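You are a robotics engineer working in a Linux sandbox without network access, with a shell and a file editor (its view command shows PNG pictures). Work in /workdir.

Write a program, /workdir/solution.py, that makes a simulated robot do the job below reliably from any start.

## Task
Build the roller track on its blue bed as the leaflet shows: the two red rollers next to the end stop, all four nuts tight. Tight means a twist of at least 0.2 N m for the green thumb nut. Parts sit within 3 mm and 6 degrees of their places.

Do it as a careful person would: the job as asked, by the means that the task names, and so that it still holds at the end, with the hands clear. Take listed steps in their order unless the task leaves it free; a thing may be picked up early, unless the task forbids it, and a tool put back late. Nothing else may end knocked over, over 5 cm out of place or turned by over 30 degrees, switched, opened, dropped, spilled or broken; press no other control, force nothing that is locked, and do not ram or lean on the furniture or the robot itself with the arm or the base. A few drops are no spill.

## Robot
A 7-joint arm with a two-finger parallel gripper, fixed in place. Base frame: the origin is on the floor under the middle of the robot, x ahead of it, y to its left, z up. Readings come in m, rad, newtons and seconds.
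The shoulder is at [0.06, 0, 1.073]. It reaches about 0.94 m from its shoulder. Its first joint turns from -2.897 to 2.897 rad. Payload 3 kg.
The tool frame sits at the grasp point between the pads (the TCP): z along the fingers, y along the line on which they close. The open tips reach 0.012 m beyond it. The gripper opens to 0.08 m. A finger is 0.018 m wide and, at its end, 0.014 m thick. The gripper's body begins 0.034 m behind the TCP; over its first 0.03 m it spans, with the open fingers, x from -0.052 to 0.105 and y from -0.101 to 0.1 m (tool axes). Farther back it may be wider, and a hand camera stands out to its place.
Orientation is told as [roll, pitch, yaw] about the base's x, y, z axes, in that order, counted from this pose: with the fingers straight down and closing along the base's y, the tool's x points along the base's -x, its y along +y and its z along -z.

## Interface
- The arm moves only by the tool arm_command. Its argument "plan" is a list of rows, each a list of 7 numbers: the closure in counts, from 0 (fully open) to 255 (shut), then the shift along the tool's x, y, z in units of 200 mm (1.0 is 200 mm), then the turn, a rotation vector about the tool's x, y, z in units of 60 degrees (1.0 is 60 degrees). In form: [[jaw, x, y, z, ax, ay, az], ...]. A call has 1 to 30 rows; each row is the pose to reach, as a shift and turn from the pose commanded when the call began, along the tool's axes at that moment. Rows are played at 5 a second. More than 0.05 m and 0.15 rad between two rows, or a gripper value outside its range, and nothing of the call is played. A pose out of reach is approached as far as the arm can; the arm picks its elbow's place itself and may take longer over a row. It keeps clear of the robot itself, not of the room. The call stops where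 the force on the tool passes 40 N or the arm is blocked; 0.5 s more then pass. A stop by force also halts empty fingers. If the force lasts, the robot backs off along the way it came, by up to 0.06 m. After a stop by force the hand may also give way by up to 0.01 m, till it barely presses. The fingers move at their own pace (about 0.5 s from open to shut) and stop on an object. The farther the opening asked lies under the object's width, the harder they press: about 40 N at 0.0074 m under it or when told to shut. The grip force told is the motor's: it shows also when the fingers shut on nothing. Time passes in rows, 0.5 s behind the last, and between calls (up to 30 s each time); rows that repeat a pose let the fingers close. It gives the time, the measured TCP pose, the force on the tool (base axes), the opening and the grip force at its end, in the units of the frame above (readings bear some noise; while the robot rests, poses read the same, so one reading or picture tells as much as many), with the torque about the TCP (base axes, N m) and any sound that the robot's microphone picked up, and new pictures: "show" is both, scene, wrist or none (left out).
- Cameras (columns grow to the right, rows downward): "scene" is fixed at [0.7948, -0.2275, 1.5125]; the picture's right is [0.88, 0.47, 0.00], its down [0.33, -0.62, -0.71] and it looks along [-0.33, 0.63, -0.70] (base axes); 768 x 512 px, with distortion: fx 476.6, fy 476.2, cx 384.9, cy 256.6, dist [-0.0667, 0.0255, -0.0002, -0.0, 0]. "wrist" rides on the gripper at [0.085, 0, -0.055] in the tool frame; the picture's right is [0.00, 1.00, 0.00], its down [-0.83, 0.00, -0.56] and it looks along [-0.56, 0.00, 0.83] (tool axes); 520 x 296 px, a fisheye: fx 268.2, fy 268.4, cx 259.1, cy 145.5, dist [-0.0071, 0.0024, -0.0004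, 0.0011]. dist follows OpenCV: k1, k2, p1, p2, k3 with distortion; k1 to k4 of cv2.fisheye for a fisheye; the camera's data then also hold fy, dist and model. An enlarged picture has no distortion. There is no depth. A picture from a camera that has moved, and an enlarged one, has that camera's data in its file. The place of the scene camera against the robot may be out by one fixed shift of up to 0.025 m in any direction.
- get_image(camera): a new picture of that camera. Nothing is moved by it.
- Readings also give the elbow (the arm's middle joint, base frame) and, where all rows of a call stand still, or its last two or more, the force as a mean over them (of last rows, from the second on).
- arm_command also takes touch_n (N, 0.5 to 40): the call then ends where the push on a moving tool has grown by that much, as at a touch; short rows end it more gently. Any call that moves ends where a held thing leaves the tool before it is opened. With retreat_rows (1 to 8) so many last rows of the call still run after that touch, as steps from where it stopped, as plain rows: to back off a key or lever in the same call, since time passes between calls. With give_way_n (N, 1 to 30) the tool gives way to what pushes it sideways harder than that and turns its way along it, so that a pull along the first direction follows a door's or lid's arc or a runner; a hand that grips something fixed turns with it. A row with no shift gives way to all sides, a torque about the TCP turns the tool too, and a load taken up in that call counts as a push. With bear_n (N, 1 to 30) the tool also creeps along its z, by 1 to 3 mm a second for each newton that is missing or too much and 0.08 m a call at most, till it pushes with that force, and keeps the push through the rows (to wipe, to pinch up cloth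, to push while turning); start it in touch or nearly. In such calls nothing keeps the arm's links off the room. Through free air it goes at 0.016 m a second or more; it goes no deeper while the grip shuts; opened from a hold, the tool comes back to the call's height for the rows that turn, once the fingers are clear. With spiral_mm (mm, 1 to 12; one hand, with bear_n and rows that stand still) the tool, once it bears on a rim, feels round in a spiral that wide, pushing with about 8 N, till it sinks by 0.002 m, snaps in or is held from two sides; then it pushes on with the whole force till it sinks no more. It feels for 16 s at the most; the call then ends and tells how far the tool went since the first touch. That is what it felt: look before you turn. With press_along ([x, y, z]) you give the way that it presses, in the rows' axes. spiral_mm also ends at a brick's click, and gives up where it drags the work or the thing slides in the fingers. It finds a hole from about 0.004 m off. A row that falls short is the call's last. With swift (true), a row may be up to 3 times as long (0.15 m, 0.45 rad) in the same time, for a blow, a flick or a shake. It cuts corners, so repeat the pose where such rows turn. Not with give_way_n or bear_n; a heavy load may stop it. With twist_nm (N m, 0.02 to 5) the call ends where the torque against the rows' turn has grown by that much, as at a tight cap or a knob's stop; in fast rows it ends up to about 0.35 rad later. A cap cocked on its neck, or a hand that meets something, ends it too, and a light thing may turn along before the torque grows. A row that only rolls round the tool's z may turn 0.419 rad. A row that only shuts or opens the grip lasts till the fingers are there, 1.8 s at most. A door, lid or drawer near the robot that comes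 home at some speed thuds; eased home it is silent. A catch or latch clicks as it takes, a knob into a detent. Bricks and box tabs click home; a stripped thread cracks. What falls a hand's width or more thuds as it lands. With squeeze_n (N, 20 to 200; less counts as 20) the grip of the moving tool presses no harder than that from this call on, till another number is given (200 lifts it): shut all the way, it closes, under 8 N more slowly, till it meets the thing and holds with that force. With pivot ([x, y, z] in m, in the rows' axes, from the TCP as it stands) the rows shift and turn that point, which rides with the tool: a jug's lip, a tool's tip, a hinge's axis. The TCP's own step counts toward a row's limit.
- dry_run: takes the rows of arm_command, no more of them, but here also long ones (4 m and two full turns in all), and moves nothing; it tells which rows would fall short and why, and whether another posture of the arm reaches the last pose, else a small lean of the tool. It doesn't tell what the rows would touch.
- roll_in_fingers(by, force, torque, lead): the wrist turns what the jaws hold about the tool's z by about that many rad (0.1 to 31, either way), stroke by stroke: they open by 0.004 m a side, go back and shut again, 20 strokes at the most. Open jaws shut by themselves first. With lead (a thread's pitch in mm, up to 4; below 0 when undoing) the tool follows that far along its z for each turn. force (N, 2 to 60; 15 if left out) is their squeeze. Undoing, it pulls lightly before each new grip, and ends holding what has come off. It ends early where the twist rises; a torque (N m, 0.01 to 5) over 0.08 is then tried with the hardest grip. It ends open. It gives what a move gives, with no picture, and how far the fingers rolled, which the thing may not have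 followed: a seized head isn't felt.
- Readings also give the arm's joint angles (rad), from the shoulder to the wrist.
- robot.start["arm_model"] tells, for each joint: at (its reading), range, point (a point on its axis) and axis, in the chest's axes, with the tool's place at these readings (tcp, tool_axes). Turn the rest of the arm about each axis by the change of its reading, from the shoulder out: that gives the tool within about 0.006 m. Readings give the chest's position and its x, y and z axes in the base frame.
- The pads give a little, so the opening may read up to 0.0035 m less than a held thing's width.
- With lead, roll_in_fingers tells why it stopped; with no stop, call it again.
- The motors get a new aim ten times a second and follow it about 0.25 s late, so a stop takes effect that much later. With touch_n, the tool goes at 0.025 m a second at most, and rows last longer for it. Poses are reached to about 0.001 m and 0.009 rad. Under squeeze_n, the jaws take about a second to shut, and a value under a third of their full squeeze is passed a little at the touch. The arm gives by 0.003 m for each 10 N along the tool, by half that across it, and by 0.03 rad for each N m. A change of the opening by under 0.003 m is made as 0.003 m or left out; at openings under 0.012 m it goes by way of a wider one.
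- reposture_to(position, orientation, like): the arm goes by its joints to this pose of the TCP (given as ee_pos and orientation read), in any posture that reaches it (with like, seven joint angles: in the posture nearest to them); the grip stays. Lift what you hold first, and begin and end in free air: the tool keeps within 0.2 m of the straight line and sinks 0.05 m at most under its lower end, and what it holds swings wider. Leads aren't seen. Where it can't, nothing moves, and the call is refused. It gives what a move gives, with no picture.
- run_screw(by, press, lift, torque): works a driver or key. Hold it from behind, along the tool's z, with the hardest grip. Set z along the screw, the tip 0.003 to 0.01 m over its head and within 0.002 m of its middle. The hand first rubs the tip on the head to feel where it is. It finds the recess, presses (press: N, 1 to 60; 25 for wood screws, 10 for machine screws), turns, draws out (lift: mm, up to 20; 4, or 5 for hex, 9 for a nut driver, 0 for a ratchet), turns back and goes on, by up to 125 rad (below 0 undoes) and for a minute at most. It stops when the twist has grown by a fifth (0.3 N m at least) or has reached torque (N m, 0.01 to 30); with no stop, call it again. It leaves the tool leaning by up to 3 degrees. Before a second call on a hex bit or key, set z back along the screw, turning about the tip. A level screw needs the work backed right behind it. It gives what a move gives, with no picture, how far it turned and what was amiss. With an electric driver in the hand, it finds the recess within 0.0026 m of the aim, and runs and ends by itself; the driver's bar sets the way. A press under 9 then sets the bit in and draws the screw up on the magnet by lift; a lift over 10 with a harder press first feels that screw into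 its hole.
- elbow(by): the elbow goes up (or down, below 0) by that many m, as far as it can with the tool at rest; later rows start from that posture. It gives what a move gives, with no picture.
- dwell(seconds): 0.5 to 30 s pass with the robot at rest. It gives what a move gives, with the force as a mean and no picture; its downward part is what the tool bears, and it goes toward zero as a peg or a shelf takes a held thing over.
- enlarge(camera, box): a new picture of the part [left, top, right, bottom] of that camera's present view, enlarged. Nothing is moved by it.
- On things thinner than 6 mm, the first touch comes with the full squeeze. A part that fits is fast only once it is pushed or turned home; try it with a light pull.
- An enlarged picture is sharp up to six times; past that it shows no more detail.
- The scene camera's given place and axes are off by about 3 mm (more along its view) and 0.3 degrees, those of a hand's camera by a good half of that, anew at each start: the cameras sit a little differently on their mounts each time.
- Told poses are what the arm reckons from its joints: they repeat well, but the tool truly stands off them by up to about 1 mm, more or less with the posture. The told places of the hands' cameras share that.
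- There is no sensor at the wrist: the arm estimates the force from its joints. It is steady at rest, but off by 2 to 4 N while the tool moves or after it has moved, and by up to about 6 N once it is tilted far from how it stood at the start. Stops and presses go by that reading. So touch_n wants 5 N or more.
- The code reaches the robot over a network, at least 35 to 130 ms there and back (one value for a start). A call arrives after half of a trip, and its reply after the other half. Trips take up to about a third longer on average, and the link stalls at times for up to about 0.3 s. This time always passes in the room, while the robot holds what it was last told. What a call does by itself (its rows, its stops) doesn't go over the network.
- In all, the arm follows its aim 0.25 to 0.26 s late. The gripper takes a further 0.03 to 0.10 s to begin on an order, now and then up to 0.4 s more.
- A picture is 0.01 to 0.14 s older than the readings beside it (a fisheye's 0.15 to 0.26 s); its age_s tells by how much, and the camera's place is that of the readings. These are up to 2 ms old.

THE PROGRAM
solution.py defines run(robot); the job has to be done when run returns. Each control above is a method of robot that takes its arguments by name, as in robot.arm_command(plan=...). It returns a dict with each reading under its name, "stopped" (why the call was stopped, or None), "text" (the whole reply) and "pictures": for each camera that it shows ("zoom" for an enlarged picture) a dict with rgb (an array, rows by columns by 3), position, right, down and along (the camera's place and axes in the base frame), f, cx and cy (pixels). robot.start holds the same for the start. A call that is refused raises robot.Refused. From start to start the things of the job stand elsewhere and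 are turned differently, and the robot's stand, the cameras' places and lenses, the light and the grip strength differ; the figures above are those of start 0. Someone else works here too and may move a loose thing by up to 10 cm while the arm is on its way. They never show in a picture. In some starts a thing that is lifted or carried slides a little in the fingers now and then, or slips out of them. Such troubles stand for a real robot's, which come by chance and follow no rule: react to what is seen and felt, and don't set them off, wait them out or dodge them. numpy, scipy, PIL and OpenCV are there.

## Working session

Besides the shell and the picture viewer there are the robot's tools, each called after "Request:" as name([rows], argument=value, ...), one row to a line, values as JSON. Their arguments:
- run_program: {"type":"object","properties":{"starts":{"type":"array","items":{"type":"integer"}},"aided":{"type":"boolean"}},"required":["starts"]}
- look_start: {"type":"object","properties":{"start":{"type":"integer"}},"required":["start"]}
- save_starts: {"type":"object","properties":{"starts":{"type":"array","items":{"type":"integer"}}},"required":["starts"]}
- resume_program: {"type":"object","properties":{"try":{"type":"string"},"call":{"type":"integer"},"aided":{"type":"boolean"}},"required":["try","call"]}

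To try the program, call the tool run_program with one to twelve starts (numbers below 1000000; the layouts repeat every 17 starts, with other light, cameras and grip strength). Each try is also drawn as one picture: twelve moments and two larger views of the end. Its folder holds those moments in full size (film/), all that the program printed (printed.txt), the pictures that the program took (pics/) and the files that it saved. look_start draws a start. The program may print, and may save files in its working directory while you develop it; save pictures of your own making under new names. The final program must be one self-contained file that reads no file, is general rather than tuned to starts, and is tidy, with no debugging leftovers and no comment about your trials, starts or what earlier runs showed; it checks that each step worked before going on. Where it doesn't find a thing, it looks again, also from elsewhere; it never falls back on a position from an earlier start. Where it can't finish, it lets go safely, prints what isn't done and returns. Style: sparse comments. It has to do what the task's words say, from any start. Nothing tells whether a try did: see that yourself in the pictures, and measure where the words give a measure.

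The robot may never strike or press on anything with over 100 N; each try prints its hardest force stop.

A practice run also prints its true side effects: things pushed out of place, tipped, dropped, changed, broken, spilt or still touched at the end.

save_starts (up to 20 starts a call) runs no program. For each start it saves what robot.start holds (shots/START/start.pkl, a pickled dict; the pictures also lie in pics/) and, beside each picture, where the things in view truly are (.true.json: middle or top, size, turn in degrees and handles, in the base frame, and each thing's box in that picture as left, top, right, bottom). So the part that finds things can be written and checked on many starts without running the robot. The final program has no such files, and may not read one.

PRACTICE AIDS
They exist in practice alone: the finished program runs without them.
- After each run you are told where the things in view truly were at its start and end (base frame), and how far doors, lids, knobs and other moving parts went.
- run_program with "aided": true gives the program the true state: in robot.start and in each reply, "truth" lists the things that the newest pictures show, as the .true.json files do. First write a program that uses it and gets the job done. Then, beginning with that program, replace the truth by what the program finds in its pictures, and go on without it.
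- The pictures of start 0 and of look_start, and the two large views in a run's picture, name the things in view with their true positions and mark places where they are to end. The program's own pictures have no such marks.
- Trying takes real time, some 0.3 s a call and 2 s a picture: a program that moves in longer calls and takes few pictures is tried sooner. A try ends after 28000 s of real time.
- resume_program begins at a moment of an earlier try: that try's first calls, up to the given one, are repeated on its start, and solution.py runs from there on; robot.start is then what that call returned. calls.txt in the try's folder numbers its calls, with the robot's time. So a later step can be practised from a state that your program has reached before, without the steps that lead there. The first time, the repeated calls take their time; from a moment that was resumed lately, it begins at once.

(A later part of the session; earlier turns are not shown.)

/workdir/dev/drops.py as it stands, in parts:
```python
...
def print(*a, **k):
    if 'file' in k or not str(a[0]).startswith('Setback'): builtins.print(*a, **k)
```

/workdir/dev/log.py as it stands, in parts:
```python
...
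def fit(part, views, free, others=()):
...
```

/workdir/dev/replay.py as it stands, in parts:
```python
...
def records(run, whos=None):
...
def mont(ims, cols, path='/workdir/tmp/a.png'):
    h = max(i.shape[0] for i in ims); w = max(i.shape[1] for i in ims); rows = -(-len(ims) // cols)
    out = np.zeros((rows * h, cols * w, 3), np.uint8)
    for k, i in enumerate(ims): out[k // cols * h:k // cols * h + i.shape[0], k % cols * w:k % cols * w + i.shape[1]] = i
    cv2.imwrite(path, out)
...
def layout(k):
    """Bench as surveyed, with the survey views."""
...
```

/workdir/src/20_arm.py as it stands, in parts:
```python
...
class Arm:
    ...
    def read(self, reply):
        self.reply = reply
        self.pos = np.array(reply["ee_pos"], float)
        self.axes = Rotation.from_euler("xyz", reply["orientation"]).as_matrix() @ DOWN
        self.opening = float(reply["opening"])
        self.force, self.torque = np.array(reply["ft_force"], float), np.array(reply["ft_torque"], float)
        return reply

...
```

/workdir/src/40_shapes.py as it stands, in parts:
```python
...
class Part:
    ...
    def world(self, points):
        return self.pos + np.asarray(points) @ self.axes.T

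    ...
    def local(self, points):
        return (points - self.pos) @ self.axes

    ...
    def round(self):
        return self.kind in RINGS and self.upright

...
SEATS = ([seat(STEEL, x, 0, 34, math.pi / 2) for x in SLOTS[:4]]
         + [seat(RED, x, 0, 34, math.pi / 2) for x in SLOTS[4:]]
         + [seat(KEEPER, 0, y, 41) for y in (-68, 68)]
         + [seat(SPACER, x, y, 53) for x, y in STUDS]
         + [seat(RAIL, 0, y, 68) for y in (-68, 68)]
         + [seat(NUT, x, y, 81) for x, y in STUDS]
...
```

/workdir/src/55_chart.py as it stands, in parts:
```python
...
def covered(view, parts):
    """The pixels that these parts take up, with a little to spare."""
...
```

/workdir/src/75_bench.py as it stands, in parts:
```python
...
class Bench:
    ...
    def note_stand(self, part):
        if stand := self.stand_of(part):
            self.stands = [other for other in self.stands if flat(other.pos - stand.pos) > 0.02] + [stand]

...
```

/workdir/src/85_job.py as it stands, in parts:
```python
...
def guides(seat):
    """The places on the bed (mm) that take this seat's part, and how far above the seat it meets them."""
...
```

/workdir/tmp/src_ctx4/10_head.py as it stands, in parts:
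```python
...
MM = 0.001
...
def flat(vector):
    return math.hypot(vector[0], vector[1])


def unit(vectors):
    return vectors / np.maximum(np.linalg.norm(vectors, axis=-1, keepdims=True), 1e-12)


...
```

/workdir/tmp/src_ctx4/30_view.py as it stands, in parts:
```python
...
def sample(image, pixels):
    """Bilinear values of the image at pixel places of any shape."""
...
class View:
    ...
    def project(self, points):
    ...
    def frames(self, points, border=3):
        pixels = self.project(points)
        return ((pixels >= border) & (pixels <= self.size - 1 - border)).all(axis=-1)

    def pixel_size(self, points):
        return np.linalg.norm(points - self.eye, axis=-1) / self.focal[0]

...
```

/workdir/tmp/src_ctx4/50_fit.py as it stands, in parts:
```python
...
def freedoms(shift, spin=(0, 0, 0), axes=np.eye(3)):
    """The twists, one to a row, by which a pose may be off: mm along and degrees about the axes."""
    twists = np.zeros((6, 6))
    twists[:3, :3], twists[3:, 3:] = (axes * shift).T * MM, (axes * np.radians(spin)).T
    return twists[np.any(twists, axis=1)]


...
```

```bash
cd /workdir && cat src/85_job*; cat dev/log.py dev/drops.py
```

```text
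# ---------------------------------------------------------------- the job

NUT_FELT, NUT_TIGHT, NUT_LIMIT = 0.28, 0.26, 0.45
NUT_RUN = 9.5 * MM
MOST_SETBACKS, MOST_SHUFFLES = 15, 8


def guides(seat):
    """The places on the bed (mm) that take this seat's part, and how far above the seat it meets them."""
    x, y, z = seat.pos / MM
    bottom = z - seat.kind.half[2] / MM
    if seat.kind in ROLLERS:
        return [(x, side * 68, WALL_TOP) for side in (-1, 1)], 14 * MM
    if seat.kind is STOP:
        return [(*pin, WALL_TOP) for pin in PINS], (WALL_TOP - bottom) * MM
    return [(end, y, STUD_TOP) for end in ((-142, 142) if seat.kind in BARS else (x,))], (STUD_TOP - bottom) * MM


def sits_at(part, target, above=2.5 * MM):
    """Whether both ends of the part are at the target, or by no more than this above it."""
    ends = np.array([(side * target.kind.extent[0], 0, 0) for side in (-1, 1)])
    misses = target.local(part.world(ends)) - ends
    rolled = part.kind in BARS and abs(part.axes[2, 1]) > 0.1
    return not rolled and max(map(flat, misses)) < 3 * MM and -3 * MM < misses[:, 2].min() and misses[:, 2].max() < above


class Builder(Worker):
    def __init__(self, robot):
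        super().__init__(robot)
        self.calibrated, self.tried = False, None

    def find_work(self):
        """Finds the bed, first where the scene camera suggests, then calibrates the hand camera."""
        bench = self.bench
        scene = View(self.arm.ask("get_image", camera="scene")["pictures"]["scene"])
        overview = Chart([scene], SHOULDER * [1, 1, 0] + bench.height * Z, 0.9, 4 * MM)
        bearings = [azimuth(bed.pos) for bed, _ in overview.candidates(BED, 0.0, np.eye(3), 1)]
        for bearing in bearings + [azimuth(self.arm.pos) + change for change in (0.0, 0.9, -0.9)]:
            chart = self.chart(self.survey_views(bearing), bearing)
            if bench.find_bed(chart):
                break
        else:
            raise Trouble("the bed was not found")
        if abs(wrap(azimuth(bench.bed.pos) - bearing)) > 0.2:
            bearing = azimuth(bench.bed.pos)
            chart = self.chart(self.survey_views(bearing), bearing)
        bench.take_stock(chart, (NUT, SPACER))
        rings = sorted(filter(bench.lies_plainly, bench.loose),
                       key=lambda ring: abs(flat(ring.pos - SHOULDER) - 0.55) + 0.3 * (ring.kind is NUT))
        if not any(self.calibrate(ring) for ring in rings):
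            raise Trouble("the hand camera could not be calibrated")
        for view in chart.views:
            view.remount(self.eye.mount)
        self.calibrated = True
        self.take_stock(self.chart(chart.views, bearing))

    def take_stock(self, chart):
        if not self.bench.find_bed(chart):
            raise Trouble("the bed was not found")
        self.bench.take_stock(chart)

    def survey(self):
        bearing = azimuth(self.bench.bed.pos)
        self.take_stock(self.chart(self.survey_views(bearing), bearing))

    def locate_bed(self, views, hiding):
        bench = self.bench
        level = Part(BED, np.array([*bench.bed.pos[:2], bench.height]), bench.bed.level)
        bed, support = fit(level, views, freedoms((3, 3, 1), (0.1, 0.1, 0.8)), bench.solid_things(bench.bed) + [hiding])
        if support < 0.5:
            raise Trouble("the bed is not where it was seen")
        bench.bed = bed

    def take(self, part, target, fallen_too=False):
        """Lifts the part if it can be held so as to reach the target; returns whether it was."""
        hold = part.upright and self.bench.hold_for(part, target, self.yaw)
        self.examine(part, hold[1] if hold else facing_axes(part))
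        if (part.upright or fallen_too) and (hold := self.bench.hold_for(part, target, self.yaw)):
            self.grip(part, *hold)
        return self.held is not None

    def put_at(self, place):
        _, spin = best_placing(self.held, place, self.bench.room(place.pos), self.yaw)
        if spin is not None:
            self.set_down(*tool_pose(self.held, place, spin))
        return spin is not None

    def relocate(self, part, places):
        """Carries the part to the first of the places for which it can be held; returns whether it did."""
        for place in places:
            if self.bench.hold_for(part, place, self.yaw):
                if self.take(part, place, fallen_too=True) and not self.put_at(place):
                    raise Trouble(f"there is no room to set the {part.kind.name} down")
                return part not in self.bench.loose
        return False

    def move_aside(self, part):
        return self.relocate(part, filter(self.bench.stays_free, self.bench.places_aside(part)))

    def tip_over(self, part):
        """Lays a bar that lies on edge flat on the bed; returns whether it did."""
        arm, bench = self.arm, self.bench
        there = bench.room(bench.bed.pos, part)

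        def tipping(held):
            return tipping_pose(held, bench.bed, there, rollers=bool(bench.built))

        hold = best_hold(part, bench.room(part.pos, part), self.yaw,
                         lambda pos, axes: 0.0 if tipping(squared(part.seen_from(pos, axes))) else math.inf)
        if not hold:
            return False
        self.grip(part, *hold)
        if not (pose := tipping(self.held)):
            raise Trouble(f"there is no room to turn the {part.kind.name} over")
        pos, axes, opening = pose
        self.go(pos, axes)
        arm.feel(pos - 1.5 * MM * Z, axes)
        if arm.pos[2] > pos[2] + 4 * MM:
            raise Trouble(f"the {part.kind.name} did not reach the bed")
        tilted = self.held.placed(arm.pos, arm.axes)
        self.let_go(opening - jaw_width(self.held))
        arm.feel(arm.aim[0] - 0.025 * arm.axes[:, 2], force=10.0)
        bench.loose.append(lying(part.kind, tilted.level, tilted.pos, underside(tilted)))
        return True

    def turn_up(self, part):
        """Gives a fallen part a quarter turn toward upright; returns whether it did."""
        if part.kind in BARS:
            return self.tip_over(part)
        places = itertools.islice(self.bench.places_aside(part), 3)
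        return self.relocate(part, (pose for place in places for pose in righted(place)))

    def make_room(self, part, target):
        """Moves a thing that is in the way, or else the part itself; returns whether it did."""
        bench = self.bench
        others = sorted((other for other in bench.loose if other is not part and part.upright),
                        key=lambda other: min(flat(other.pos - part.pos), flat(other.pos - target.pos)))
        if any(bench.hold_for(part, target, self.yaw, other) and self.move_aside(other) for other in others[:4]):
            return True
        if not best_hold(part, bench.room(part.pos, part), self.yaw):
            return self.drag(part)
        return self.relocate(part, (place for place in bench.places_aside(part)
                                    if not part.upright or bench.hold_for(place, target, self.yaw, part)))

    def prepare(self):
        """While the bed is bare, deals with parts that could not be taken later on."""
        bench = self.bench
        for part in [part for part in bench.loose if part.kind in BARS and not bench.stand_of(part)]:
            self.examine(part, facing_axes(part))
            if not part.upright:
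                self.tip_over(part)
        for part in list(bench.loose):
            if part.kind not in ROLLERS and not bench.stays_free(part):
                self.move_aside(part)

    def fetch(self, seat):
        """Lifts a part for the seat, after righting it or moving what is in the way."""
        [target] = self.bench.on_bed([seat])
        for _ in range(MOST_SHUFFLES):
            parts = self.bench.supply(seat.kind)
            for part in parts:
                if self.take(part, target):
                    return
                if not part.upright and self.turn_up(part):
                    break
            else:
                if not any(self.make_room(part, target) for part in parts):
                    break
        raise Trouble(f"no {seat.kind.name} can be taken" if parts else f"no {seat.kind.name} was found")

    def insert(self, seat):
        arm, bench, (places, entry) = self.arm, self.bench, guides(seat)
        self.tried = seat
        for _ in range(3):
            [target] = bench.on_bed([seat])
            _, spin = best_placing(self.held, target, bench.room(target.pos), self.yaw)
            if spin is None:
                raise Trouble(f"there is no room to fit the {seat.kind.name}")
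            spots = [(bench.bed.at(*place), 0.026) for place in places]
            views = self.observe(spots, tool_pose(self.held, target, spin)[1], wide=True)
            self.locate_bed(views, self.held.placed(arm.pos, arm.axes))
            if self.lower(*bench.on_bed([seat]), spin, entry, NUT_RUN if seat.kind is NUT else 1.6 * MM):
                break
            self.rise()
        else:
            raise Trouble(f"the {seat.kind.name} did not go into its place")
        if seat.kind is KEEPER:
            # Pushed outward against the studs, it gets past the rollers' end caps.
            arm.feel(arm.aim[0] + 1.5 * MM * np.sign(seat.pos[1]) * bench.bed.axes[:, 1], force=8.0)
            arm.feel(arm.aim[0] - min(2.5 * MM, self.shortfall(target)) * Z)
        self.let_go()

    def tighten(self, seat):
        """Runs the nut down in strokes, until it also resists a slow twist."""
        arm, [target] = self.arm, self.bench.on_bed([seat])
        stroke, pos, axes = best_stroke(target, self.bench.room(target.pos))
        if stroke < 0.5:
            raise Trouble("there is no room to turn the nut")
        self.rise()
        arm.set_opening(NUT_OPENING)
        self.go(pos, axes)
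        if arm.feel(pos, axes):
            raise Trouble("the fingers did not get round the nut")
        turned, resisted = 0.0, False
        while turned < 70:
            arm.trim(pos, axes)
            if not fits_jaws(jaw_width(target), arm.set_opening(0.0, squeeze_n=32.0)):
                arm.set_opening(NUT_OPENING)
                raise Trouble("the nut is not on its stud")
            start, proving = self.yaw, resisted
            if proving:
                resisted = arm.screw(0.5, 0.03, twist_nm=NUT_LIMIT)
            else:
                resisted = arm.screw(stroke, feed=MM / math.tau, twist_nm=NUT_FELT)
            loaded = arm.torque[2]
            arm.set_opening(NUT_OPENING)
            held_back = abs(loaded - arm.torque[2]) > NUT_TIGHT
            if proving and (resisted or held_back):
                return
            resisted = resisted or held_back
            turned += max(start - self.yaw, 0.5)
            arm.screw(self.yaw - start)
            arm.move(pos, axes)
        raise Trouble("the nut does not get tight")

    def is_filled(self, seat, above=2.5 * MM):
        """Looks at the seat from two sides. A part that is there but not in place is noted as loose."""
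        bench, kind, [target] = self.bench, seat.kind, self.bench.on_bed([seat])
        views = self.observe(spots_on(target), tool_axes(split_axes(self.arm.axes)[1]), wide=True)
        views += self.observe_across(spots_on(target))
        self.locate_bed(views, target)
        [target], lengthy = bench.on_bed([seat]), kind not in RINGS

        def seen(lift, shift, tilt):
            free = freedoms((shift, shift, 4), (8 * (kind in BARS), tilt * lengthy, 0.5 * shift * lengthy), target.axes)
            return fit(Part(kind, target.pos + lift * Z, target.axes), views, free, bench.solid_things())

        part, support = seen(0.0, 1, 1.5)
        if support < 0.6:
            part, support = best_of(seen(lift, 2.5, 3) for lift in np.arange(5 * MM, guides(seat)[1] + 6 * MM, 10 * MM))
        if support >= 0.6 and sits_at(part, target, above):
            return True
        if support >= 0.6 and part.pos[2] > target.pos[2]:
            bench.note_astray(part)
        return False

    def fill(self, seat):
        if not (seat is self.tried and self.is_filled(seat, NUT_RUN if seat.kind is NUT else 2.5 * MM)):
            self.fetch(seat)
            self.insert(seat)
        if seat.kind is NUT:
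            self.tighten(seat)
        if not self.is_filled(seat):
            raise Trouble(f"the {seat.kind.name} does not sit in its place")
        self.bench.built.append(seat)

    def unload(self):
        """Sets down what is still in the hand, if possible where it was taken."""
        if self.held and self.arm.opening < 2 * MM:
            self.held = None
        if self.held:
            try:
                self.set_down(*self.source)
            except Trouble:
                if self.held and not any(map(self.put_at, self.bench.places_aside(self.held.placed(*self.source)))):
                    raise

    def build(self):
        bench, setbacks, unsure = self.bench, 0, False
        while len(bench.built) < len(SEATS) and setbacks <= MOST_SETBACKS:
            try:
                self.unload()
                if not self.calibrated:
                    self.find_work()
                elif unsure:
                    self.survey()
                unsure = False
                if not self.tried:
                    self.prepare()
                self.fill(bench.open_seats()[0])
            except Trouble as trouble:
                print(f"Setback: {trouble}.")
                setbacks, unsure = setbacks + 1, True

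    def withdraw(self):
        """Leaves the hand empty and clear of the work."""
        with contextlib.suppress(Trouble):
            self.unload()
        with contextlib.suppress(Trouble):
            if self.held:
                self.arm.feel(np.array([*self.arm.pos[:2], self.bench.height]))
                self.let_go()
            self.rise()


def run(robot):
    builder = Builder(robot)
    builder.build()
    builder.withdraw()
    missing = collections.Counter(seat.kind.name for seat in SEATS if seat not in builder.bench.built)
    if missing:
        print("Not done:", ", ".join(f"{count} x {name}" for name, count in missing.items()))
    else:
        print("The track is built.")

# ---- dev logging
import pickle, time, traceback, sys
LOG = open('log.txt', 'w'); CALLS = open('moves.txt', 'w'); T0 = time.time(); NCALL = [0]; TRUTH = [[]]; DUMP = open('fits.pkl', 'wb'); SEEN = {}
def fm(v, d=1): return '(' + ' '.join(f'{x:.{d}f}' for x in np.ravel(v)) + ')'
def say(*a):
    print(f'[{NCALL[0]}]', *a, file=LOG, flush=True); print('##', *a, file=CALLS, flush=True)
_ask = Arm.ask
def _logged(self, name, **arguments):
    r = _ask(self, name, **arguments); NCALL[0] += 1
    if r.get('truth'): TRUTH[0] = r['truth']
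    if 'ee_pos' not in r: return r
    opts = ' '.join(f'{k}={v:.3g}' if isinstance(v, float) else f'{k}' for k, v in arguments.items() if k != 'plan')
    extra = [l for l in r['text'].split('\n') if not l.startswith(('time', 'ee_pos', 'orientation', 'ft_', 'opening', 'grip_force', 'joint', 'elbow', 'chest', 'mean force', 'stopped in', 'stops so far'))]
    why = (r['stopped'] or '').replace('the force on the tool changed by as much as was asked', 'TOUCH').split('; the commanded')[0].replace('stopped in ', '')
    line_ = f"{NCALL[0]} t{r['time']:.0f} {name[:4]}{len(arguments.get('plan', []))} {opts} p{fm(np.array(r['ee_pos']) * 1e3)} o{fm(np.degrees(r['orientation']))} F{fm(r['ft_force'])} T{fm(r['ft_torque'], 2)} op{r['opening'] * 1e3:.1f}/{r['grip_force']:.0f} {why} " + ' '.join(extra)
    print(line_, file=CALLS, flush=True)
    if extra or (why and 'TOUCH' not in why and 'torque grew' not in why): print('   !', f'[{NCALL[0]}]', why[:150], ' '.join(extra)[:200], file=LOG, flush=True)
    return r
Arm.ask = _logged
def overlay(view, parts, others):
    im = np.ascontiguousarray(np.clip(view.rgb[..., ::-1] * (110 / max(view.rgb.mean(), 40)), 0, 255).astype(np.uint8))
    for p in parts:
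        e = p.outline(view, [o for o in others if o is not p], 250)
        if not len(e): continue
        px, n, c = match_edges(view, p, e, .6e-3); q = view.project(p.world(e[:, :3]))
        ok = (np.linalg.norm(px - q, axis=1) < 2 * np.maximum(.2e-3 / view.pixel_size(p.world(e[:, :3])), .7)) & (c > .1)
        for (x, y), o in zip(q, ok): cv2.circle(im, (int(x * 16), int(y * 16)), 12, (0, 255, 0) if o else (0, 0, 255), -1, cv2.LINE_AA, 4)
    return im
_fit = fit
def pack(p): return (p.kind.name, p.pos, p.axes, p.kind.solids[0].low[1] if p.kind.name == 'hand' else 0)
def vid(v):
    key = getattr(v, 'key', None)
    if key is None:
        key = v.key = len(SEEN); SEEN[key] = 1
        pickle.dump(('rgb', key, cv2.imencode('.png', v.rgb)[1]), DUMP)
    d = {k: x for k, x in v.__dict__.items() if k not in ('rgb', 'blinds')}; d['blinds'] = [pack(b) for b in v.blinds]
    return d
def true_of(p, truth=None):
    word = {'bed': 'track bed', 'red roller': 'red brake'}.get(p.kind.name, p.kind.name)
    T = [np.array(t['centre']) for t in truth or TRUTH[0] if word in t['name'] and 'centre' in t]
    if p.kind is BED: T = [t - p.axes @ [0.0162, 0, 0.0435] for t in T]
    T = [t for t in T if np.linalg.norm(t - p.pos) < 0.03]
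    return min(T, key=lambda t: np.linalg.norm(t - p.pos)) if T else None
def err(p):
    t = true_of(p)
    return '' if t is None else 'E' + fm((p.pos - t) @ p.axes * 1e3)
def fit(part, views, free, others=()):
    p, q = _fit(part, views, free, others)
    f = sys._getframe(1)
    while f.f_code.co_name.startswith(('<', 'identify', 'best_of', 'seen')): f = f.f_back
    who = f.f_code.co_name
    pickle.dump(('fit', NCALL[0], who, pack(part), [vid(v) for v in views], free, [pack(o) for o in others], pack(p), q, true_of(p, START[0] if who.startswith('find_') else None)), DUMP); DUMP.flush()
    if not who.startswith(('find_', 'calibrate')):
        d = (p.pos - part.pos) @ part.axes * 1e3; r = np.degrees(rotvec(part.axes.T @ p.axes))
        say(f'  {who} {part.kind.name[:6]}{'' if p.upright else '!'} z{(p.pos[2] - .74) * 1e3:.0f} q{q:.2f} d{fm(d)} r{fm(r)} {err(p) or fm(p.pos * 1e3)}')
        for i, v in enumerate(views): cv2.imwrite(f'fit_{NCALL[0]:04d}_{who[:7]}_{part.kind.name[:3]}{i}.jpg', overlay(v, [p], others), [1, 80])
    return p, q
def traced(cls, name, describe=None):
    old = getattr(cls, name)
    def new(self, *a, **k):
        if describe is None: say(name, *[f'{x.kind.name} {fm(x.pos * 1e3, 0)}' for x in a if isinstance(x, Part)], f'real{time.time() - T0:.0f}')
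        r = old(self, *a, **k)
        if describe: say(name, describe(self, r, *a))
        return r
    setattr(cls, name, new)
for name in ("fill", "move_aside", "tip_over", "tighten"): traced(Builder, name)
_init = Trouble.__init__
Trouble.__init__ = lambda s, m: say('TROUBLE', m) or _init(s, m)
traced(Eye, 'calibrate', lambda s, r, *a: f'mount{fm(r[0] * 1e3)} point{fm(r[1] * 1e3)} miss{fm(r[2] * 1e3, 2)}')
traced(Bench, 'take_stock', lambda s, r, *a: f'bed{fm(s.bed.pos * 1e3)} yaw{math.degrees(angle_of(s.bed.axes[:, 0])):.1f} leaf{s.leaflet and fm(s.bed.local(s.leaflet.pos) * 1e3, 0)} ' + ' '.join(p.kind.name[:2] + fm(p.pos * 1e3, 0) for p in s.loose) + f' real{time.time() - T0:.0f}')
traced(Worker, 'grip', lambda s, r, p, pos, axes: f'lean{math.degrees(lean_of(axes)):.0f} yaw{wrist_yaw(pos, axes):.1f} held{fm(s.held.pos * 1e3)} op{s.arm.opening * 1e3:.1f} grip{s.arm.reply["grip_force"]:.0f}')
traced(Worker, 'lower', lambda s, r, t, *a: f'{r} off{fm((s.held.placed(s.arm.pos, s.arm.axes).pos - t.pos) @ t.axes * 1e3)} F{fm(s.arm.force)}')
_run = run
START = [None]
def run(robot):
    START[0] = robot.start.get('truth')
    try: _run(robot)
    except Exception: say('CRASH', traceback.format_exc()[-500:]); print('crash', traceback.format_exc()[-80:])
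    say('END', f'real{time.time() - T0:.0f}')

# ---- dev: injected drops
import random
ODDS = {STEEL: .3, RED: .3, KEEPER: .5, RAIL: .5, SPACER: .35, NUT: .3, STOP: .85}
MOST_SETBACKS = 100
DROP = dict(left=None, worker=None, seen=set(), fails=0, seat=None, rng=None, armed=False)
_grip0, _fill0, _ask0 = Worker.grip, Builder.fill, Arm.ask
def _grip1(self, part, pos, axes):
    DROP['worker'], DROP['left'] = self, None
    if DROP['armed'] and part.kind is DROP['seat'].kind:
        DROP['armed'] = False
        if DROP['rng'].random() < ODDS[part.kind]: DROP['left'] = DROP['rng'].uniform(.02, .6); DROP['from'] = part.pos; DROP['dist'] = DROP['left']
    return _grip0(self, part, pos, axes)
def _fill1(self, seat):
    if DROP['rng'] is None: DROP['rng'] = random.Random(int(abs(self.bench.bed.pos[0]) * 1e7))
    if DROP['seat'] is not seat: DROP.update(seat=seat, fails=0, armed=True)
    else:
        DROP['fails'] += 1
        if DROP['fails'] > 4:
            say('GIVEUP', seat.kind.name); print('giveup', seat.kind.name)
            self.bench.built += [s for s in self.bench.open_seats() if s is seat or (seat.kind in (KEEPER, SPACER, RAIL) and s.kind is not STOP)]
            return
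    return _fill0(self, seat)
def _ask1(self, name, **arguments):
    w = DROP['worker']
    if name == 'arm_command' and w and w.held and DROP['left'] is not None and 'bear_n' not in arguments:
        plan = np.array(arguments['plan']); run_ = np.cumsum(np.linalg.norm(np.diff(np.vstack([np.zeros(3), plan[:, 1:4]]), axis=0), axis=1)) * .2
        if run_[-1] > DROP['left']:
            i = int((run_ > DROP['left']).argmax()); DROP['left'] = None
            plan[i:, 0] = 255 * (1 - (jaw_width(w.held) + 4 * MM) / .08); arguments['plan'] = plan[:i + 4].tolist()
            _ask0(self, name, **arguments)
            _ask0(self, name, plan=[[plan[-1, 0], 0, 0, 0, 0, 0, 0]] * 4)
            r = dict(_ask0(self, name, plan=[[255, 0, 0, 0, 0, 0, 0]] * 2), stopped='the held thing left the tool')
            _ask0(self, 'get_image', camera='scene')
            kind = w.held.kind; word = {'red roller': 'red brake'}.get(kind.name, kind.name); known = w.bench.things()
            new = [t for t in TRUTH[0] if 'centre' in t and 'bed' not in t['name'] and all(np.linalg.norm(np.array(t['centre']) - k.pos) > .006 for k in known)]
            loc = lambda p: fm(w.bench.bed.local(np.array(p)) * 1e3, 0)
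            say('DROP', kind.name, f"d{DROP['dist'] * 1e3:.0f} from{loc(DROP['from'])} at{loc(r['ee_pos'])} ->", *[t['name'][:6] + loc(t['centre']) + f"{t.get('tilt', '')}" for t in new if 'roller' in t['name'] or any(k in t['name'] for k in ('keeper', 'rail', 'spacer', 'nut', 'stop'))])
            return r
        DROP['left'] -= run_[-1]
    return _ask0(self, name, **arguments)
Worker.grip, Builder.fill, Arm.ask = _grip1, _fill1, _ask1
for name in ('turn_up', 'make_room'): traced(Builder, name)
traced(Worker, 'drag')
import builtins
def print(*a, **k):
    if 'file' in k or not str(a[0]).startswith('Setback'): builtins.print(*a, **k)
```

```bash
cd /workdir && python3 dev/dropsum.py 024 | cut -c1-210; grep -h END runs/023_*/log.txt runs/024_*/log.txt | tr '\n' ' '; cat dev/replay.py dev/lg.py | head -80
```

```text
408 312 DROP keeper d55 at(38 -209 93) ->
408 424 fingers could not take the spacer
408 486 DROP spacer d236 at(142 -17 154) -> short (182 61 19)0 | fingers could not take the spacer | turn_up | spacer is not where it was seen | turn_up | drag | no spacer can be taken
408 1040 DROP nut d238 at(142 -68 187) -> | nut is not where it was seen
408 1205 nut is not where it was seen | turn_up | fingers could not take the nut | nut is not where it was seen x3 | GIVEUP
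408 1345 DROP end stop d86 at(330 -96 152) -> end st(336 -148 12)90 | drag | no stop can be taken | turn_up x2 | stop has shifted | turn_up | arm_command was refused: row 2 steps farther than a row can; nothing
409 204 DROP red d478 at(69 -0 118) -> red br(50 3 46)93 | no clear way for the hand | drag | no roller can be taken | drag | no roller can be taken | fingers could not take the roller | GIVEUP
409 404 DROP red d457 at(104 -9 135) -> red br(300 -24 15)90 red br(50 2 46)93 short (318 -107 10)0
409 479 DROP keeper d525 at(0 68 112) -> red br(51 3 46)93 keeper(8 61 62)68 | turn_up | keeper did not go into its place x2 | keeper is not where it was seen | fingers could not take the keeper | GIVEUP
409 817 DROP end stop d528 at(147 -27 149) -> red br(51 4 45)93 keeper(5 54 60)5 end st(153 19 58)90 | stop is not where it was seen x4 | GIVEUP
410 64 DROP steel d216 at(-245 0 138) -> steel (-251 -6 52)90
410 150 DROP steel d408 at(-69 9 34) -> steel (-156 -40 41)121 steel (-69 -0 33)90
410 253 roller is not where it was seen | no place to look from | roller is not where it was seen x3 | GIVEUP
410 415 DROP red d71 at(-295 110 113) -> steel (-156 -40 41)121
410 478 DROP keeper d110 at(23 -158 174) -> steel (-156 -39 41)121 keeper(-8 -211 13)0 | drag | fingers could not take the keeper
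410 617 DROP keeper d188 at(80 -198 267) -> steel (-155 -40 41)121 keeper(44 -188 13)0
410 716 DROP spacer d539 at(-153 -105 114) -> steel (-156 -40 41)121 short (-68 -95 9)0
410 drag | no spacer can be taken | drag | no spacer can be taken | drag | no spacer can be taken | drag | no spacer can be taken | drag | no spacer can be taken | GIVEUP
410 955 DROP end stop d24 at(439 -170 96) -> steel (-178 -4 20)95 end st(439 -171 31)0
411 127 DROP steel d267 at(-72 55 128) -> steel (-169 60 15)90 | drag
411 drag | no roller can be taken | roller is not where it was seen | drag | no roller can be taken | drag | no roller can be taken | roller is not where it was seen | GIVEUP
411 354 fingers could not take the roller | roller is not where it was seen | fingers could not take the roller | roller is not where it was seen | fingers could not take the roller | GIVEUP
411 524 fingers could not take the roller | roller is not where it was seen | fingers could not take the roller | roller is not where it was seen x2 | GIVEUP
411 670 DROP keeper d87 at(7 -234 111) -> steel (-169 61 15)90 yellow(-219 -72 7)0 | keeper does not sit in its place | turn_up | fingers could not take the keeper | keeper is not where it was seen | turn_up | 
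411 908 DROP end stop d543 at(173 -1 91) -> steel (-169 61 15)90 keeper(57 -11 37)11 end st(174 1 49)5 | stop did not go into its place | stop could not be set down | stop did not go into its place x3 | GIVEUP
412 62 DROP steel d71 at(-227 -296 117) ->
412 206 DROP steel d364 at(23 -2 125) -> steel (46 1 38)90 | roller is not where it was seen
412 544 DROP spacer d494 at(139 67 118) -> short (141 27 17)0 | spacer is not where it was seen x2 | no place to look from | spacer is not where it was seen | GIVEUP
413 431 DROP spacer d454 at(152 106 187) -> short (202 75 10)0
413 498 DROP rail d100 at(-194 -128 114) -> yellow(-194 -129 6)0
413 593 DROP nut d320 at(-35 -96 116) -> | fingers could not take the nut x4 | GIVEUP
413 762 fingers could not take the nut | fingers could not take the nut x4 | GIVEUP
413 911 fingers could not take the nut | fingers could not take the nut x4 | GIVEUP
413 1059 fingers could not take the nut | fingers could not take the nut
413 1236 DROP end stop d495 at(173 -1 153) -> end st(143 -6 39)0 | stop is not where it was seen x2 | drag | no stop can be taken | drag | no stop can be taken | GIVEUP
414 125 DROP steel d28 at(-304 -32 72) ->
414 243 DROP red d253 at(-120 -35 134) -> red br(-166 -82 25)78 yellow(-5 -115 12)2
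414 drag | no roller can be taken | roller is not where it was seen | drag | no roller can be taken | roller is not where it was seen | drag | no roller can be taken | GIVEUP
414 458 DROP keeper d404 at(30 26 162) -> keeper(84 7 46)17 yellow(-5 -115 11)2 | keeper is not where it was seen
414 559 no keeper was found | keeper is not where it was seen x2 | no keeper was found | keeper is not where it was seen | GIVEUP
414 752 stop did not go into its place | stop did not go into its place x4 | GIVEUP
415 246 DROP keeper d424 at(1 68 112) -> keeper(33 40 50)180
415 309 no place to look from | no place to look from | drag | no keeper can be taken | keeper is not where it was seen x2 | GIVEUP
415 441 DROP end stop d24 at(440 -27 95) -> keeper(34 32 50)180 end st(441 -29 31)0 | stop did not go into its place
416 68 DROP steel d352 at(-115 -0 116) -> steel (-212 0 13)90 | fingers could not take the roller
416 180 DROP steel d462 at(62 1 139) -> steel (44 -1 40)90
416 260 DROP steel d339 at(-7 56 132) -> steel (-73 135 13)90 | drag x2 | no roller can be taken | drag x2 | no roller can be taken | drag x2 | no roller can be taken | drag x2 | no roller can be taken | GIVEUP
416 drag x2 | no roller can be taken | drag | no roller can be taken | drag | no roller can be taken | drag | no roller can be taken | drag | no roller can be taken | GIVEUP
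416 538 DROP red d288 at(-61 0 138) -> steel (-224 -1 14)90 red br(-25 -42 42)121
416 597 no roller was found | drag | no roller can be taken
416 750 DROP keeper d281 at(-57 27 242) -> steel (-225 -1 13)90 steel (-73 135 13)90 keeper(-21 -36 50)0 | turn_up | drag | no keeper can be taken | turn_up | drag | no keeper can be taken | fingers could not t
416 935 DROP end stop d252 at(157 -30 155) -> steel (-224 -2 14)90 steel (-73 135 14)90 keeper(-20 -36 50)0 end st(232 -69 30)0
417 121 DROP steel d21 at(-299 4 66) ->
417 218 DROP red d417 at(69 0 118) -> red br(-1 4 49)90 | roller is not where it was seen
417 drag | no roller can be taken | no roller was found x2 | fingers could not take the roller | no roller was found | GIVEUP
417 455 DROP keeper d271 at(80 -62 267) -> red br(0 4 49)90 keeper(46 -83 4)0 | keeper did not go into its place x4 | GIVEUP
417 923 DROP end stop d109 at(250 -140 156) -> red br(1 4 50)90 end st(291 -208 32)0
418 112 DROP steel d350 at(-115 -1 118) -> steel (-115 -0 34)90
418 271 DROP red d473 at(151 9 136) -> red br(91 -2 40)91 | roller is not where it was seen x2
418 436 keeper is not where it was seen
418 498 part slipped
418 587 fingers could not take the spacer
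418 645 DROP spacer d73 at(459 -95 103) -> short (460 -96 9)0
418 733 DROP rail d274 at(136 -7 226) -> yellow(205 23 34)12
418 838 part slipped | nut does not get tight | nut is not where it was seen | nut did not go into its place x2 | part slipped | nut is not held squarely | GIVEUP
418 1231 nut is not where it was seen
418 1608 DROP end stop d90 at(514 -114 152) -> end st(514 -115 30)0
419 129 DROP steel d402 at(-23 -0 68) -> steel (-22 -0 33)90
419 190 DROP steel d491 at(23 0 116) -> steel (102 -1 41)90
419 364 DROP keeper d89 at(73 -217 113) -> | hand was stopped on its way up
419 529 DROP spacer d470 at(66 58 138) -> short (160 -7 14)90
419 turn_up | 629 DROP spacer d271 at(142 -68 114) -> short (160 -6 15)90 short (143 -40 18)0 | turn_up | spacer is not where it was seen | turn_up x2 | drag x2 | no spacer can be taken | turn_up | spacer is no
419 801 DROP end stop d497 at(93 -0 153) -> short (163 -9 15)90 short (143 -40 18)0 end st(147 -9 54)39 | stop is not where it was seen x2 | no place to look from | stop is not where it was seen | GIVEUP
[1104] END real4024 [649] END real3142 [1075] END real3543 [1246] END real4189 [908] END real3365 [606] END real3387 [1006] END real3683 [916] END real3373 [1019] END real3697 [934] END real3512 [999] END real3871 [658] END real3190 [1544] END real8467 [972] END real9343 [1010] END real9091 [1345] END real10235 [712] END real5945 [1391] END real7079 [1208] END real11051 [633] END real6083 [994] END real10170 [981] END real9220 [1657] END real11355 [949] END real7700 import pickle, glob, sys, time, os
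exec(''.join(open(f).read() for f in sorted(glob.glob('/workdir/src/*.py'))))
np.set_printoptions(precision=2, suppress=True, linewidth=200)
KINDS = {k.name: k for k in (BED, STEEL, RED, KEEPER, RAIL, SPACER, NUT, STOP, LEAFLET, CRADLE, STICKS)}
def fm(v, d=1): return '(' + ' '.join(f'{x:.{d}f}' for x in np.ravel(v)) + ')'
def unpack(t):
    if t[0] == 'hand': return Part(hand_kind(round(abs(t[3]) / MM * 2) / 2 if t[3] > 0 else round((abs(t[3]) / MM - 15) * 2) / 2), t[1], t[2])
    if t[0][-1] == '!': return Part(KINDS[t[0][:-1]], t[1], t[2] @ turn(math.pi / 2 * X))
    return Part(KINDS[t[0]], t[1], t[2])
def records(run, whos=None):
    rgb = {}
    with open(f'/workdir/runs/{run}/fits.pkl', 'rb') as f:
        while True:
            try: r = pickle.load(f)
            except Exception: return
            if r[0] == 'rgb': rgb[r[1]] = r[2]; continue
            _, call, who, part, views, free, others, res, q, truth = r
            if whos and not who.startswith(whos): continue
            V = []
            for d in views:
                v = View.__new__(View); v.__dict__.update(d); v.rgb = cv2.imdecode(rgb[d['key']], 1); v.blinds = [unpack(b) for b in d['blinds']]; V.append(v)
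            yield dict(call=call, who=who, part=unpack(part), views=V, free=free, others=[unpack(o) for o in others], res=unpack(res), q=q, truth=truth)
def overlay(view, parts, others=(), s=1, dots=True):
    im = np.ascontiguousarray(np.clip(view.rgb[..., ::-1] * (110 / max(view.rgb.mean(), 40)), 0, 255).astype(np.uint8))
    if s != 1: im = cv2.resize(im, None, fx=s, fy=s, interpolation=cv2.INTER_CUBIC)
    for p in parts if dots else []:
        e = p.outline(view, [o for o in others if o is not p], 250)
        if not len(e): continue
        px, n, c = match_edges(view, p, e, .6e-3); q = view.project(p.world(e[:, :3]))
        ok = (np.linalg.norm(px - q, axis=1) < 2 * np.maximum(.2e-3 / view.pixel_size(p.world(e[:, :3])), .7)) & (c > .1)
        for (x, y), o in zip(q, ok): cv2.circle(im, (int(((x + .5) * s - .5) * 16), int(((y + .5) * s - .5) * 16)), 12, (0, 255, 0) if o else (0, 0, 255), -1, cv2.LINE_AA, 4)
    return im
def mont(ims, cols, path='/workdir/tmp/a.png'):
    h = max(i.shape[0] for i in ims); w = max(i.shape[1] for i in ims); rows = -(-len(ims) // cols)
    out = np.zeros((rows * h, cols * w, 3), np.uint8)
    for k, i in enumerate(ims): out[k // cols * h:k // cols * h + i.shape[0], k % cols * w:k % cols * w + i.shape[1]] = i
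    cv2.imwrite(path, out)
import json
def layout(k):
    """Bench as surveyed, with the survey views."""
    d = glob.glob(f'/workdir/runs/0[12][90]_start{340 + k}')[0]
    s = pickle.load(open(d + '/bench.pkl', 'rb')); rgb = {}
    with open(d + '/fits.pkl', 'rb') as f:
        while True:
            try: r = pickle.load(f)
            except Exception: break
            if r[0] == 'rgb': rgb[r[1]] = r[2]
    V = []
    for e in s['views']:
        v = View.__new__(View); v.__dict__.update(e); v.rgb = cv2.imdecode(rgb[e['key']], 1); v.blinds = [unpack(b) for b in e['blinds']]; V.append(v)
    b = Bench(); b.height = s['height']; b.bed = unpack(s['bed']); b.leaflet = unpack(s['leaflet']); b.loose = [unpack(p) for p in s['loose']]
    return b, V
def truths(k):
    T = json.load(open(f'/workdir/shots/{k}/pics/000_scene.true.json')); T = T if isinstance(T, list) else T['things']
    out = []
    for t in T:
        kind = [v for n, v in {'steel': STEEL, 'red': RED, 'keeper': KEEPER, 'rail': RAIL, 'spacer': SPACER, 'stop': STOP, 'nut': NUT, 'bed': BED}.items() if n in t['name']]
        if not kind: continue
        y = math.radians(t['yaw'] + (90 if kind[0] in (STEEL, RED, STOP) else 0)); p = np.array(t['centre'], float)
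        if kind[0] is BED: p[2] = .74; p -= .0162 * heading(y)
        out.append(Part(kind[0], p, turn(y * Z)))
    return out
import sys, re, glob
run, s, a, b = sys.argv[1], sys.argv[2], int(sys.argv[3]), int(sys.argv[4])
group = []
def flush():
    if group:
        best = max(group, key=lambda l: float(re.search(r' q(\S+)', l).group(1)))
        print(re.sub(r' +', ' ', best.strip())[:120], f'/{len(group)}' if len(group) > 1 else ''); group.clear()
for l in open(glob.glob(f'/workdir/runs/{run}_start{s}/log.txt')[0]):
    m = re.search(r'\[(\d+)\]', l)
    if not m or not a <= int(m.group(1)) <= b or 'locate_bed' in l: continue
    if re.match(r'\[\d+\]\s+(examine|is_filled) ', l):
        if group and group[0].split()[0] != l.split()[0]: flush()
        group.append(l); continue
    flush()
    if 'take_stock' in l:
        k = sys.argv[5] if len(sys.argv) > 5 else 'zz'
        print(l.split()[0], 'stock', *re.findall(k + r'\(.*?\)', l)); continue
    print(re.sub(r' real\d+', '', l.strip())[:150])
```

```bash
cd /workdir && cp -r src tmp/src_ctx5 && cat > tmp/h1.py <<'E'
exec(open('dev/replay.py').read())
import collections
out = collections.defaultdict(list)
for run in sys.argv[1:]:
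    prevA = None; B = None; last = None
    for r in records(run, ('locate_bed', 'inspect_grip', 'is_filled')):
        if r['who'] == 'locate_bed':
            if len(r['views']) >= 4: prevA = r['res']; B = None
            else: B = r
        elif r['who'] == 'inspect_grip' and B is not None and prevA is not None:
            held = r['res']; bed = B['res']
            s = min((s for s in SEATS if s.kind is held.kind), key=lambda s: flat(bed.world(s.pos) - held.pos))
            if flat(bed.world(s.pos) - held.pos) > .01: continue
            G = np.array(guides(s)[0]) * MM
            C, q = fit(prevA, r['views'], freedoms((1.5, 1.5, .3), (0.05, 0.05, 0.3)), B['others'][:-1] + [held])
            dA = (prevA.world(G) - bed.world(G)) @ bed.axes / MM; dC = (C.world(G) - bed.world(G)) @ bed.axes / MM
            out[held.kind.name].append((np.abs(dA).max(axis=0), np.abs(dC).max(axis=0), q)); B = None
for k, v in out.items():
    A = np.array([x[0] for x in v]); C = np.array([x[1] for x in v]); q = np.array([x[2] for x in v])
    print(k, len(v), 'prev mean', A.mean(0), 'max', A.max(0), '| hover mean', C.mean(0), 'max', C.max(0), 'q', q.min().round(2), np.median(q).round(2))
E
ls runs | grep 023; (python3 tmp/h1.py $(ls runs | grep 023 | head -6) > tmp/h1a.txt & python3 tmp/h1.py $(ls runs | grep 023 | tail -6) > tmp/h1b.txt; wait); cat tmp/h1a.txt tmp/h1b.txt
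```

```text
023_start391
023_start392
023_start394
023_start395
023_start396
023_start397
023_start399
023_start401
023_start402
023_start403
023_start404
023_start407
steel roller 18 prev mean [0.29 0.27 0.26] max [0.83 0.94 0.79] | hover mean [0.3  0.22 0.24] max [0.58 0.95 0.66] q 0.88 0.92
red roller 12 prev mean [0.26 0.19 0.23] max [0.65 0.43 0.47] | hover mean [0.29 0.19 0.2 ] max [0.62 0.42 0.37] q 0.88 0.92
keeper bar 11 prev mean [0.29 0.32 0.28] max [0.51 0.68 0.7 ] | hover mean [0.31 0.33 0.28] max [0.48 0.73 0.7 ] q 0.48 0.91
spacer 19 prev mean [0.19 0.33 0.34] max [0.59 1.18 0.75] | hover mean [0.28 0.28 0.31] max [0.9  0.81 0.69] q 0.76 0.94
guide rail 7 prev mean [0.31 0.37 0.5 ] max [0.63 0.56 0.72] | hover mean [0.3  0.3  0.49] max [0.63 0.5  0.67] q 0.0 0.0
thumb nut 12 prev mean [0.19 0.33 0.29] max [0.46 0.81 0.65] | hover mean [0.45 0.14 0.29] max [1.21 0.41 0.66] q 0.0 0.82
end stop 3 prev mean [0.16 0.23 0.44] max [0.21 0.25 0.52] | hover mean [0.35 0.14 0.43] max [0.46 0.16 0.5 ] q 0.68 0.87
steel roller 18 prev mean [0.31 0.2  0.37] max [1.7  0.51 1.23] | hover mean [0.29 0.23 0.36] max [1.67 0.74 1.2 ] q 0.89 0.93
red roller 12 prev mean [0.19 0.24 0.24] max [0.47 0.5  0.55] | hover mean [0.22 0.18 0.19] max [0.63 0.36 0.5 ] q 0.89 0.91
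keeper bar 12 prev mean [0.39 0.24 0.27] max [1.07 0.37 0.52] | hover mean [0.34 0.28 0.26] max [1.09 0.58 0.51] q 0.48 0.8
spacer 21 prev mean [0.25 0.29 0.21] max [0.49 1.33 0.41] | hover mean [0.2  0.23 0.21] max [0.74 0.9  0.42] q 0.83 0.96
guide rail 10 prev mean [0.36 0.37 0.36] max [1.29 0.88 0.95] | hover mean [0.36 0.36 0.36] max [1.22 0.74 0.94] q 0.0 0.0
thumb nut 20 prev mean [0.23 0.24 0.28] max [0.92 0.79 0.75] | hover mean [0.36 0.34 0.27] max [1.11 3.13 0.72] q 0.0 0.8
end stop 5 prev mean [0.37 0.33 0.23] max [0.71 0.82 0.53] | hover mean [0.28 0.26 0.24] max [0.41 0.39 0.53] q 0.57 0.72
```

```bash
cd /workdir && cat > tmp/o1.py <<'E'
exec(open('dev/replay.py').read())
ims = []
for k in (7, 5, 13, 4):
    b, V = layout(k)
    xs = np.arange(-420, 330, 1.25); ys = np.arange(160, -340, -1.25)
    G = np.dstack([*np.meshgrid(xs, ys), np.full((len(ys), len(xs)), 10.0)]) * MM
    P = b.bed.world(G)
    best = np.full(P.shape[:2], 1e9); im = np.zeros((*P.shape[:2], 3))
    for v in V:
        s = np.where(v.frames(P, 3), v.pixel_size(P) / np.abs(unit(P - v.eye)[..., 2]) ** 3, 1e9)
        s[sample(np.float32(covered(v, v.blinds)), v.project(P)) > 0] = 1e9
        c = sample(v.rgb.astype(np.float32), v.project(P)); im[s < best] = c[s < best]; best = np.minimum(best, s)
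    im = np.ascontiguousarray(np.clip((im[..., ::-1] * 130 / im.mean() - 60) * 1.5, 0, 255).astype(np.uint8))
    for p in b.loose: b.note_stand(p)
    for s in b.stands:
        for so in s.kind.solids:
            c = np.array([(so.low[0], so.low[1], 0), (so.high[0], so.low[1], 0), (so.high[0], so.high[1], 0), (so.low[0], so.high[1], 0)])
            q = b.bed.local(s.world(c)) / MM
            cv2.polylines(im, [np.int32(np.c_[(q[:, 0] + 420) / 1.25, (160 - q[:, 1]) / 1.25])], True, (255, 0, 255), 1)
    ims.append(im)
mont(ims, 2)
E
python3 tmp/o1.py
```

```text
(no output)
```

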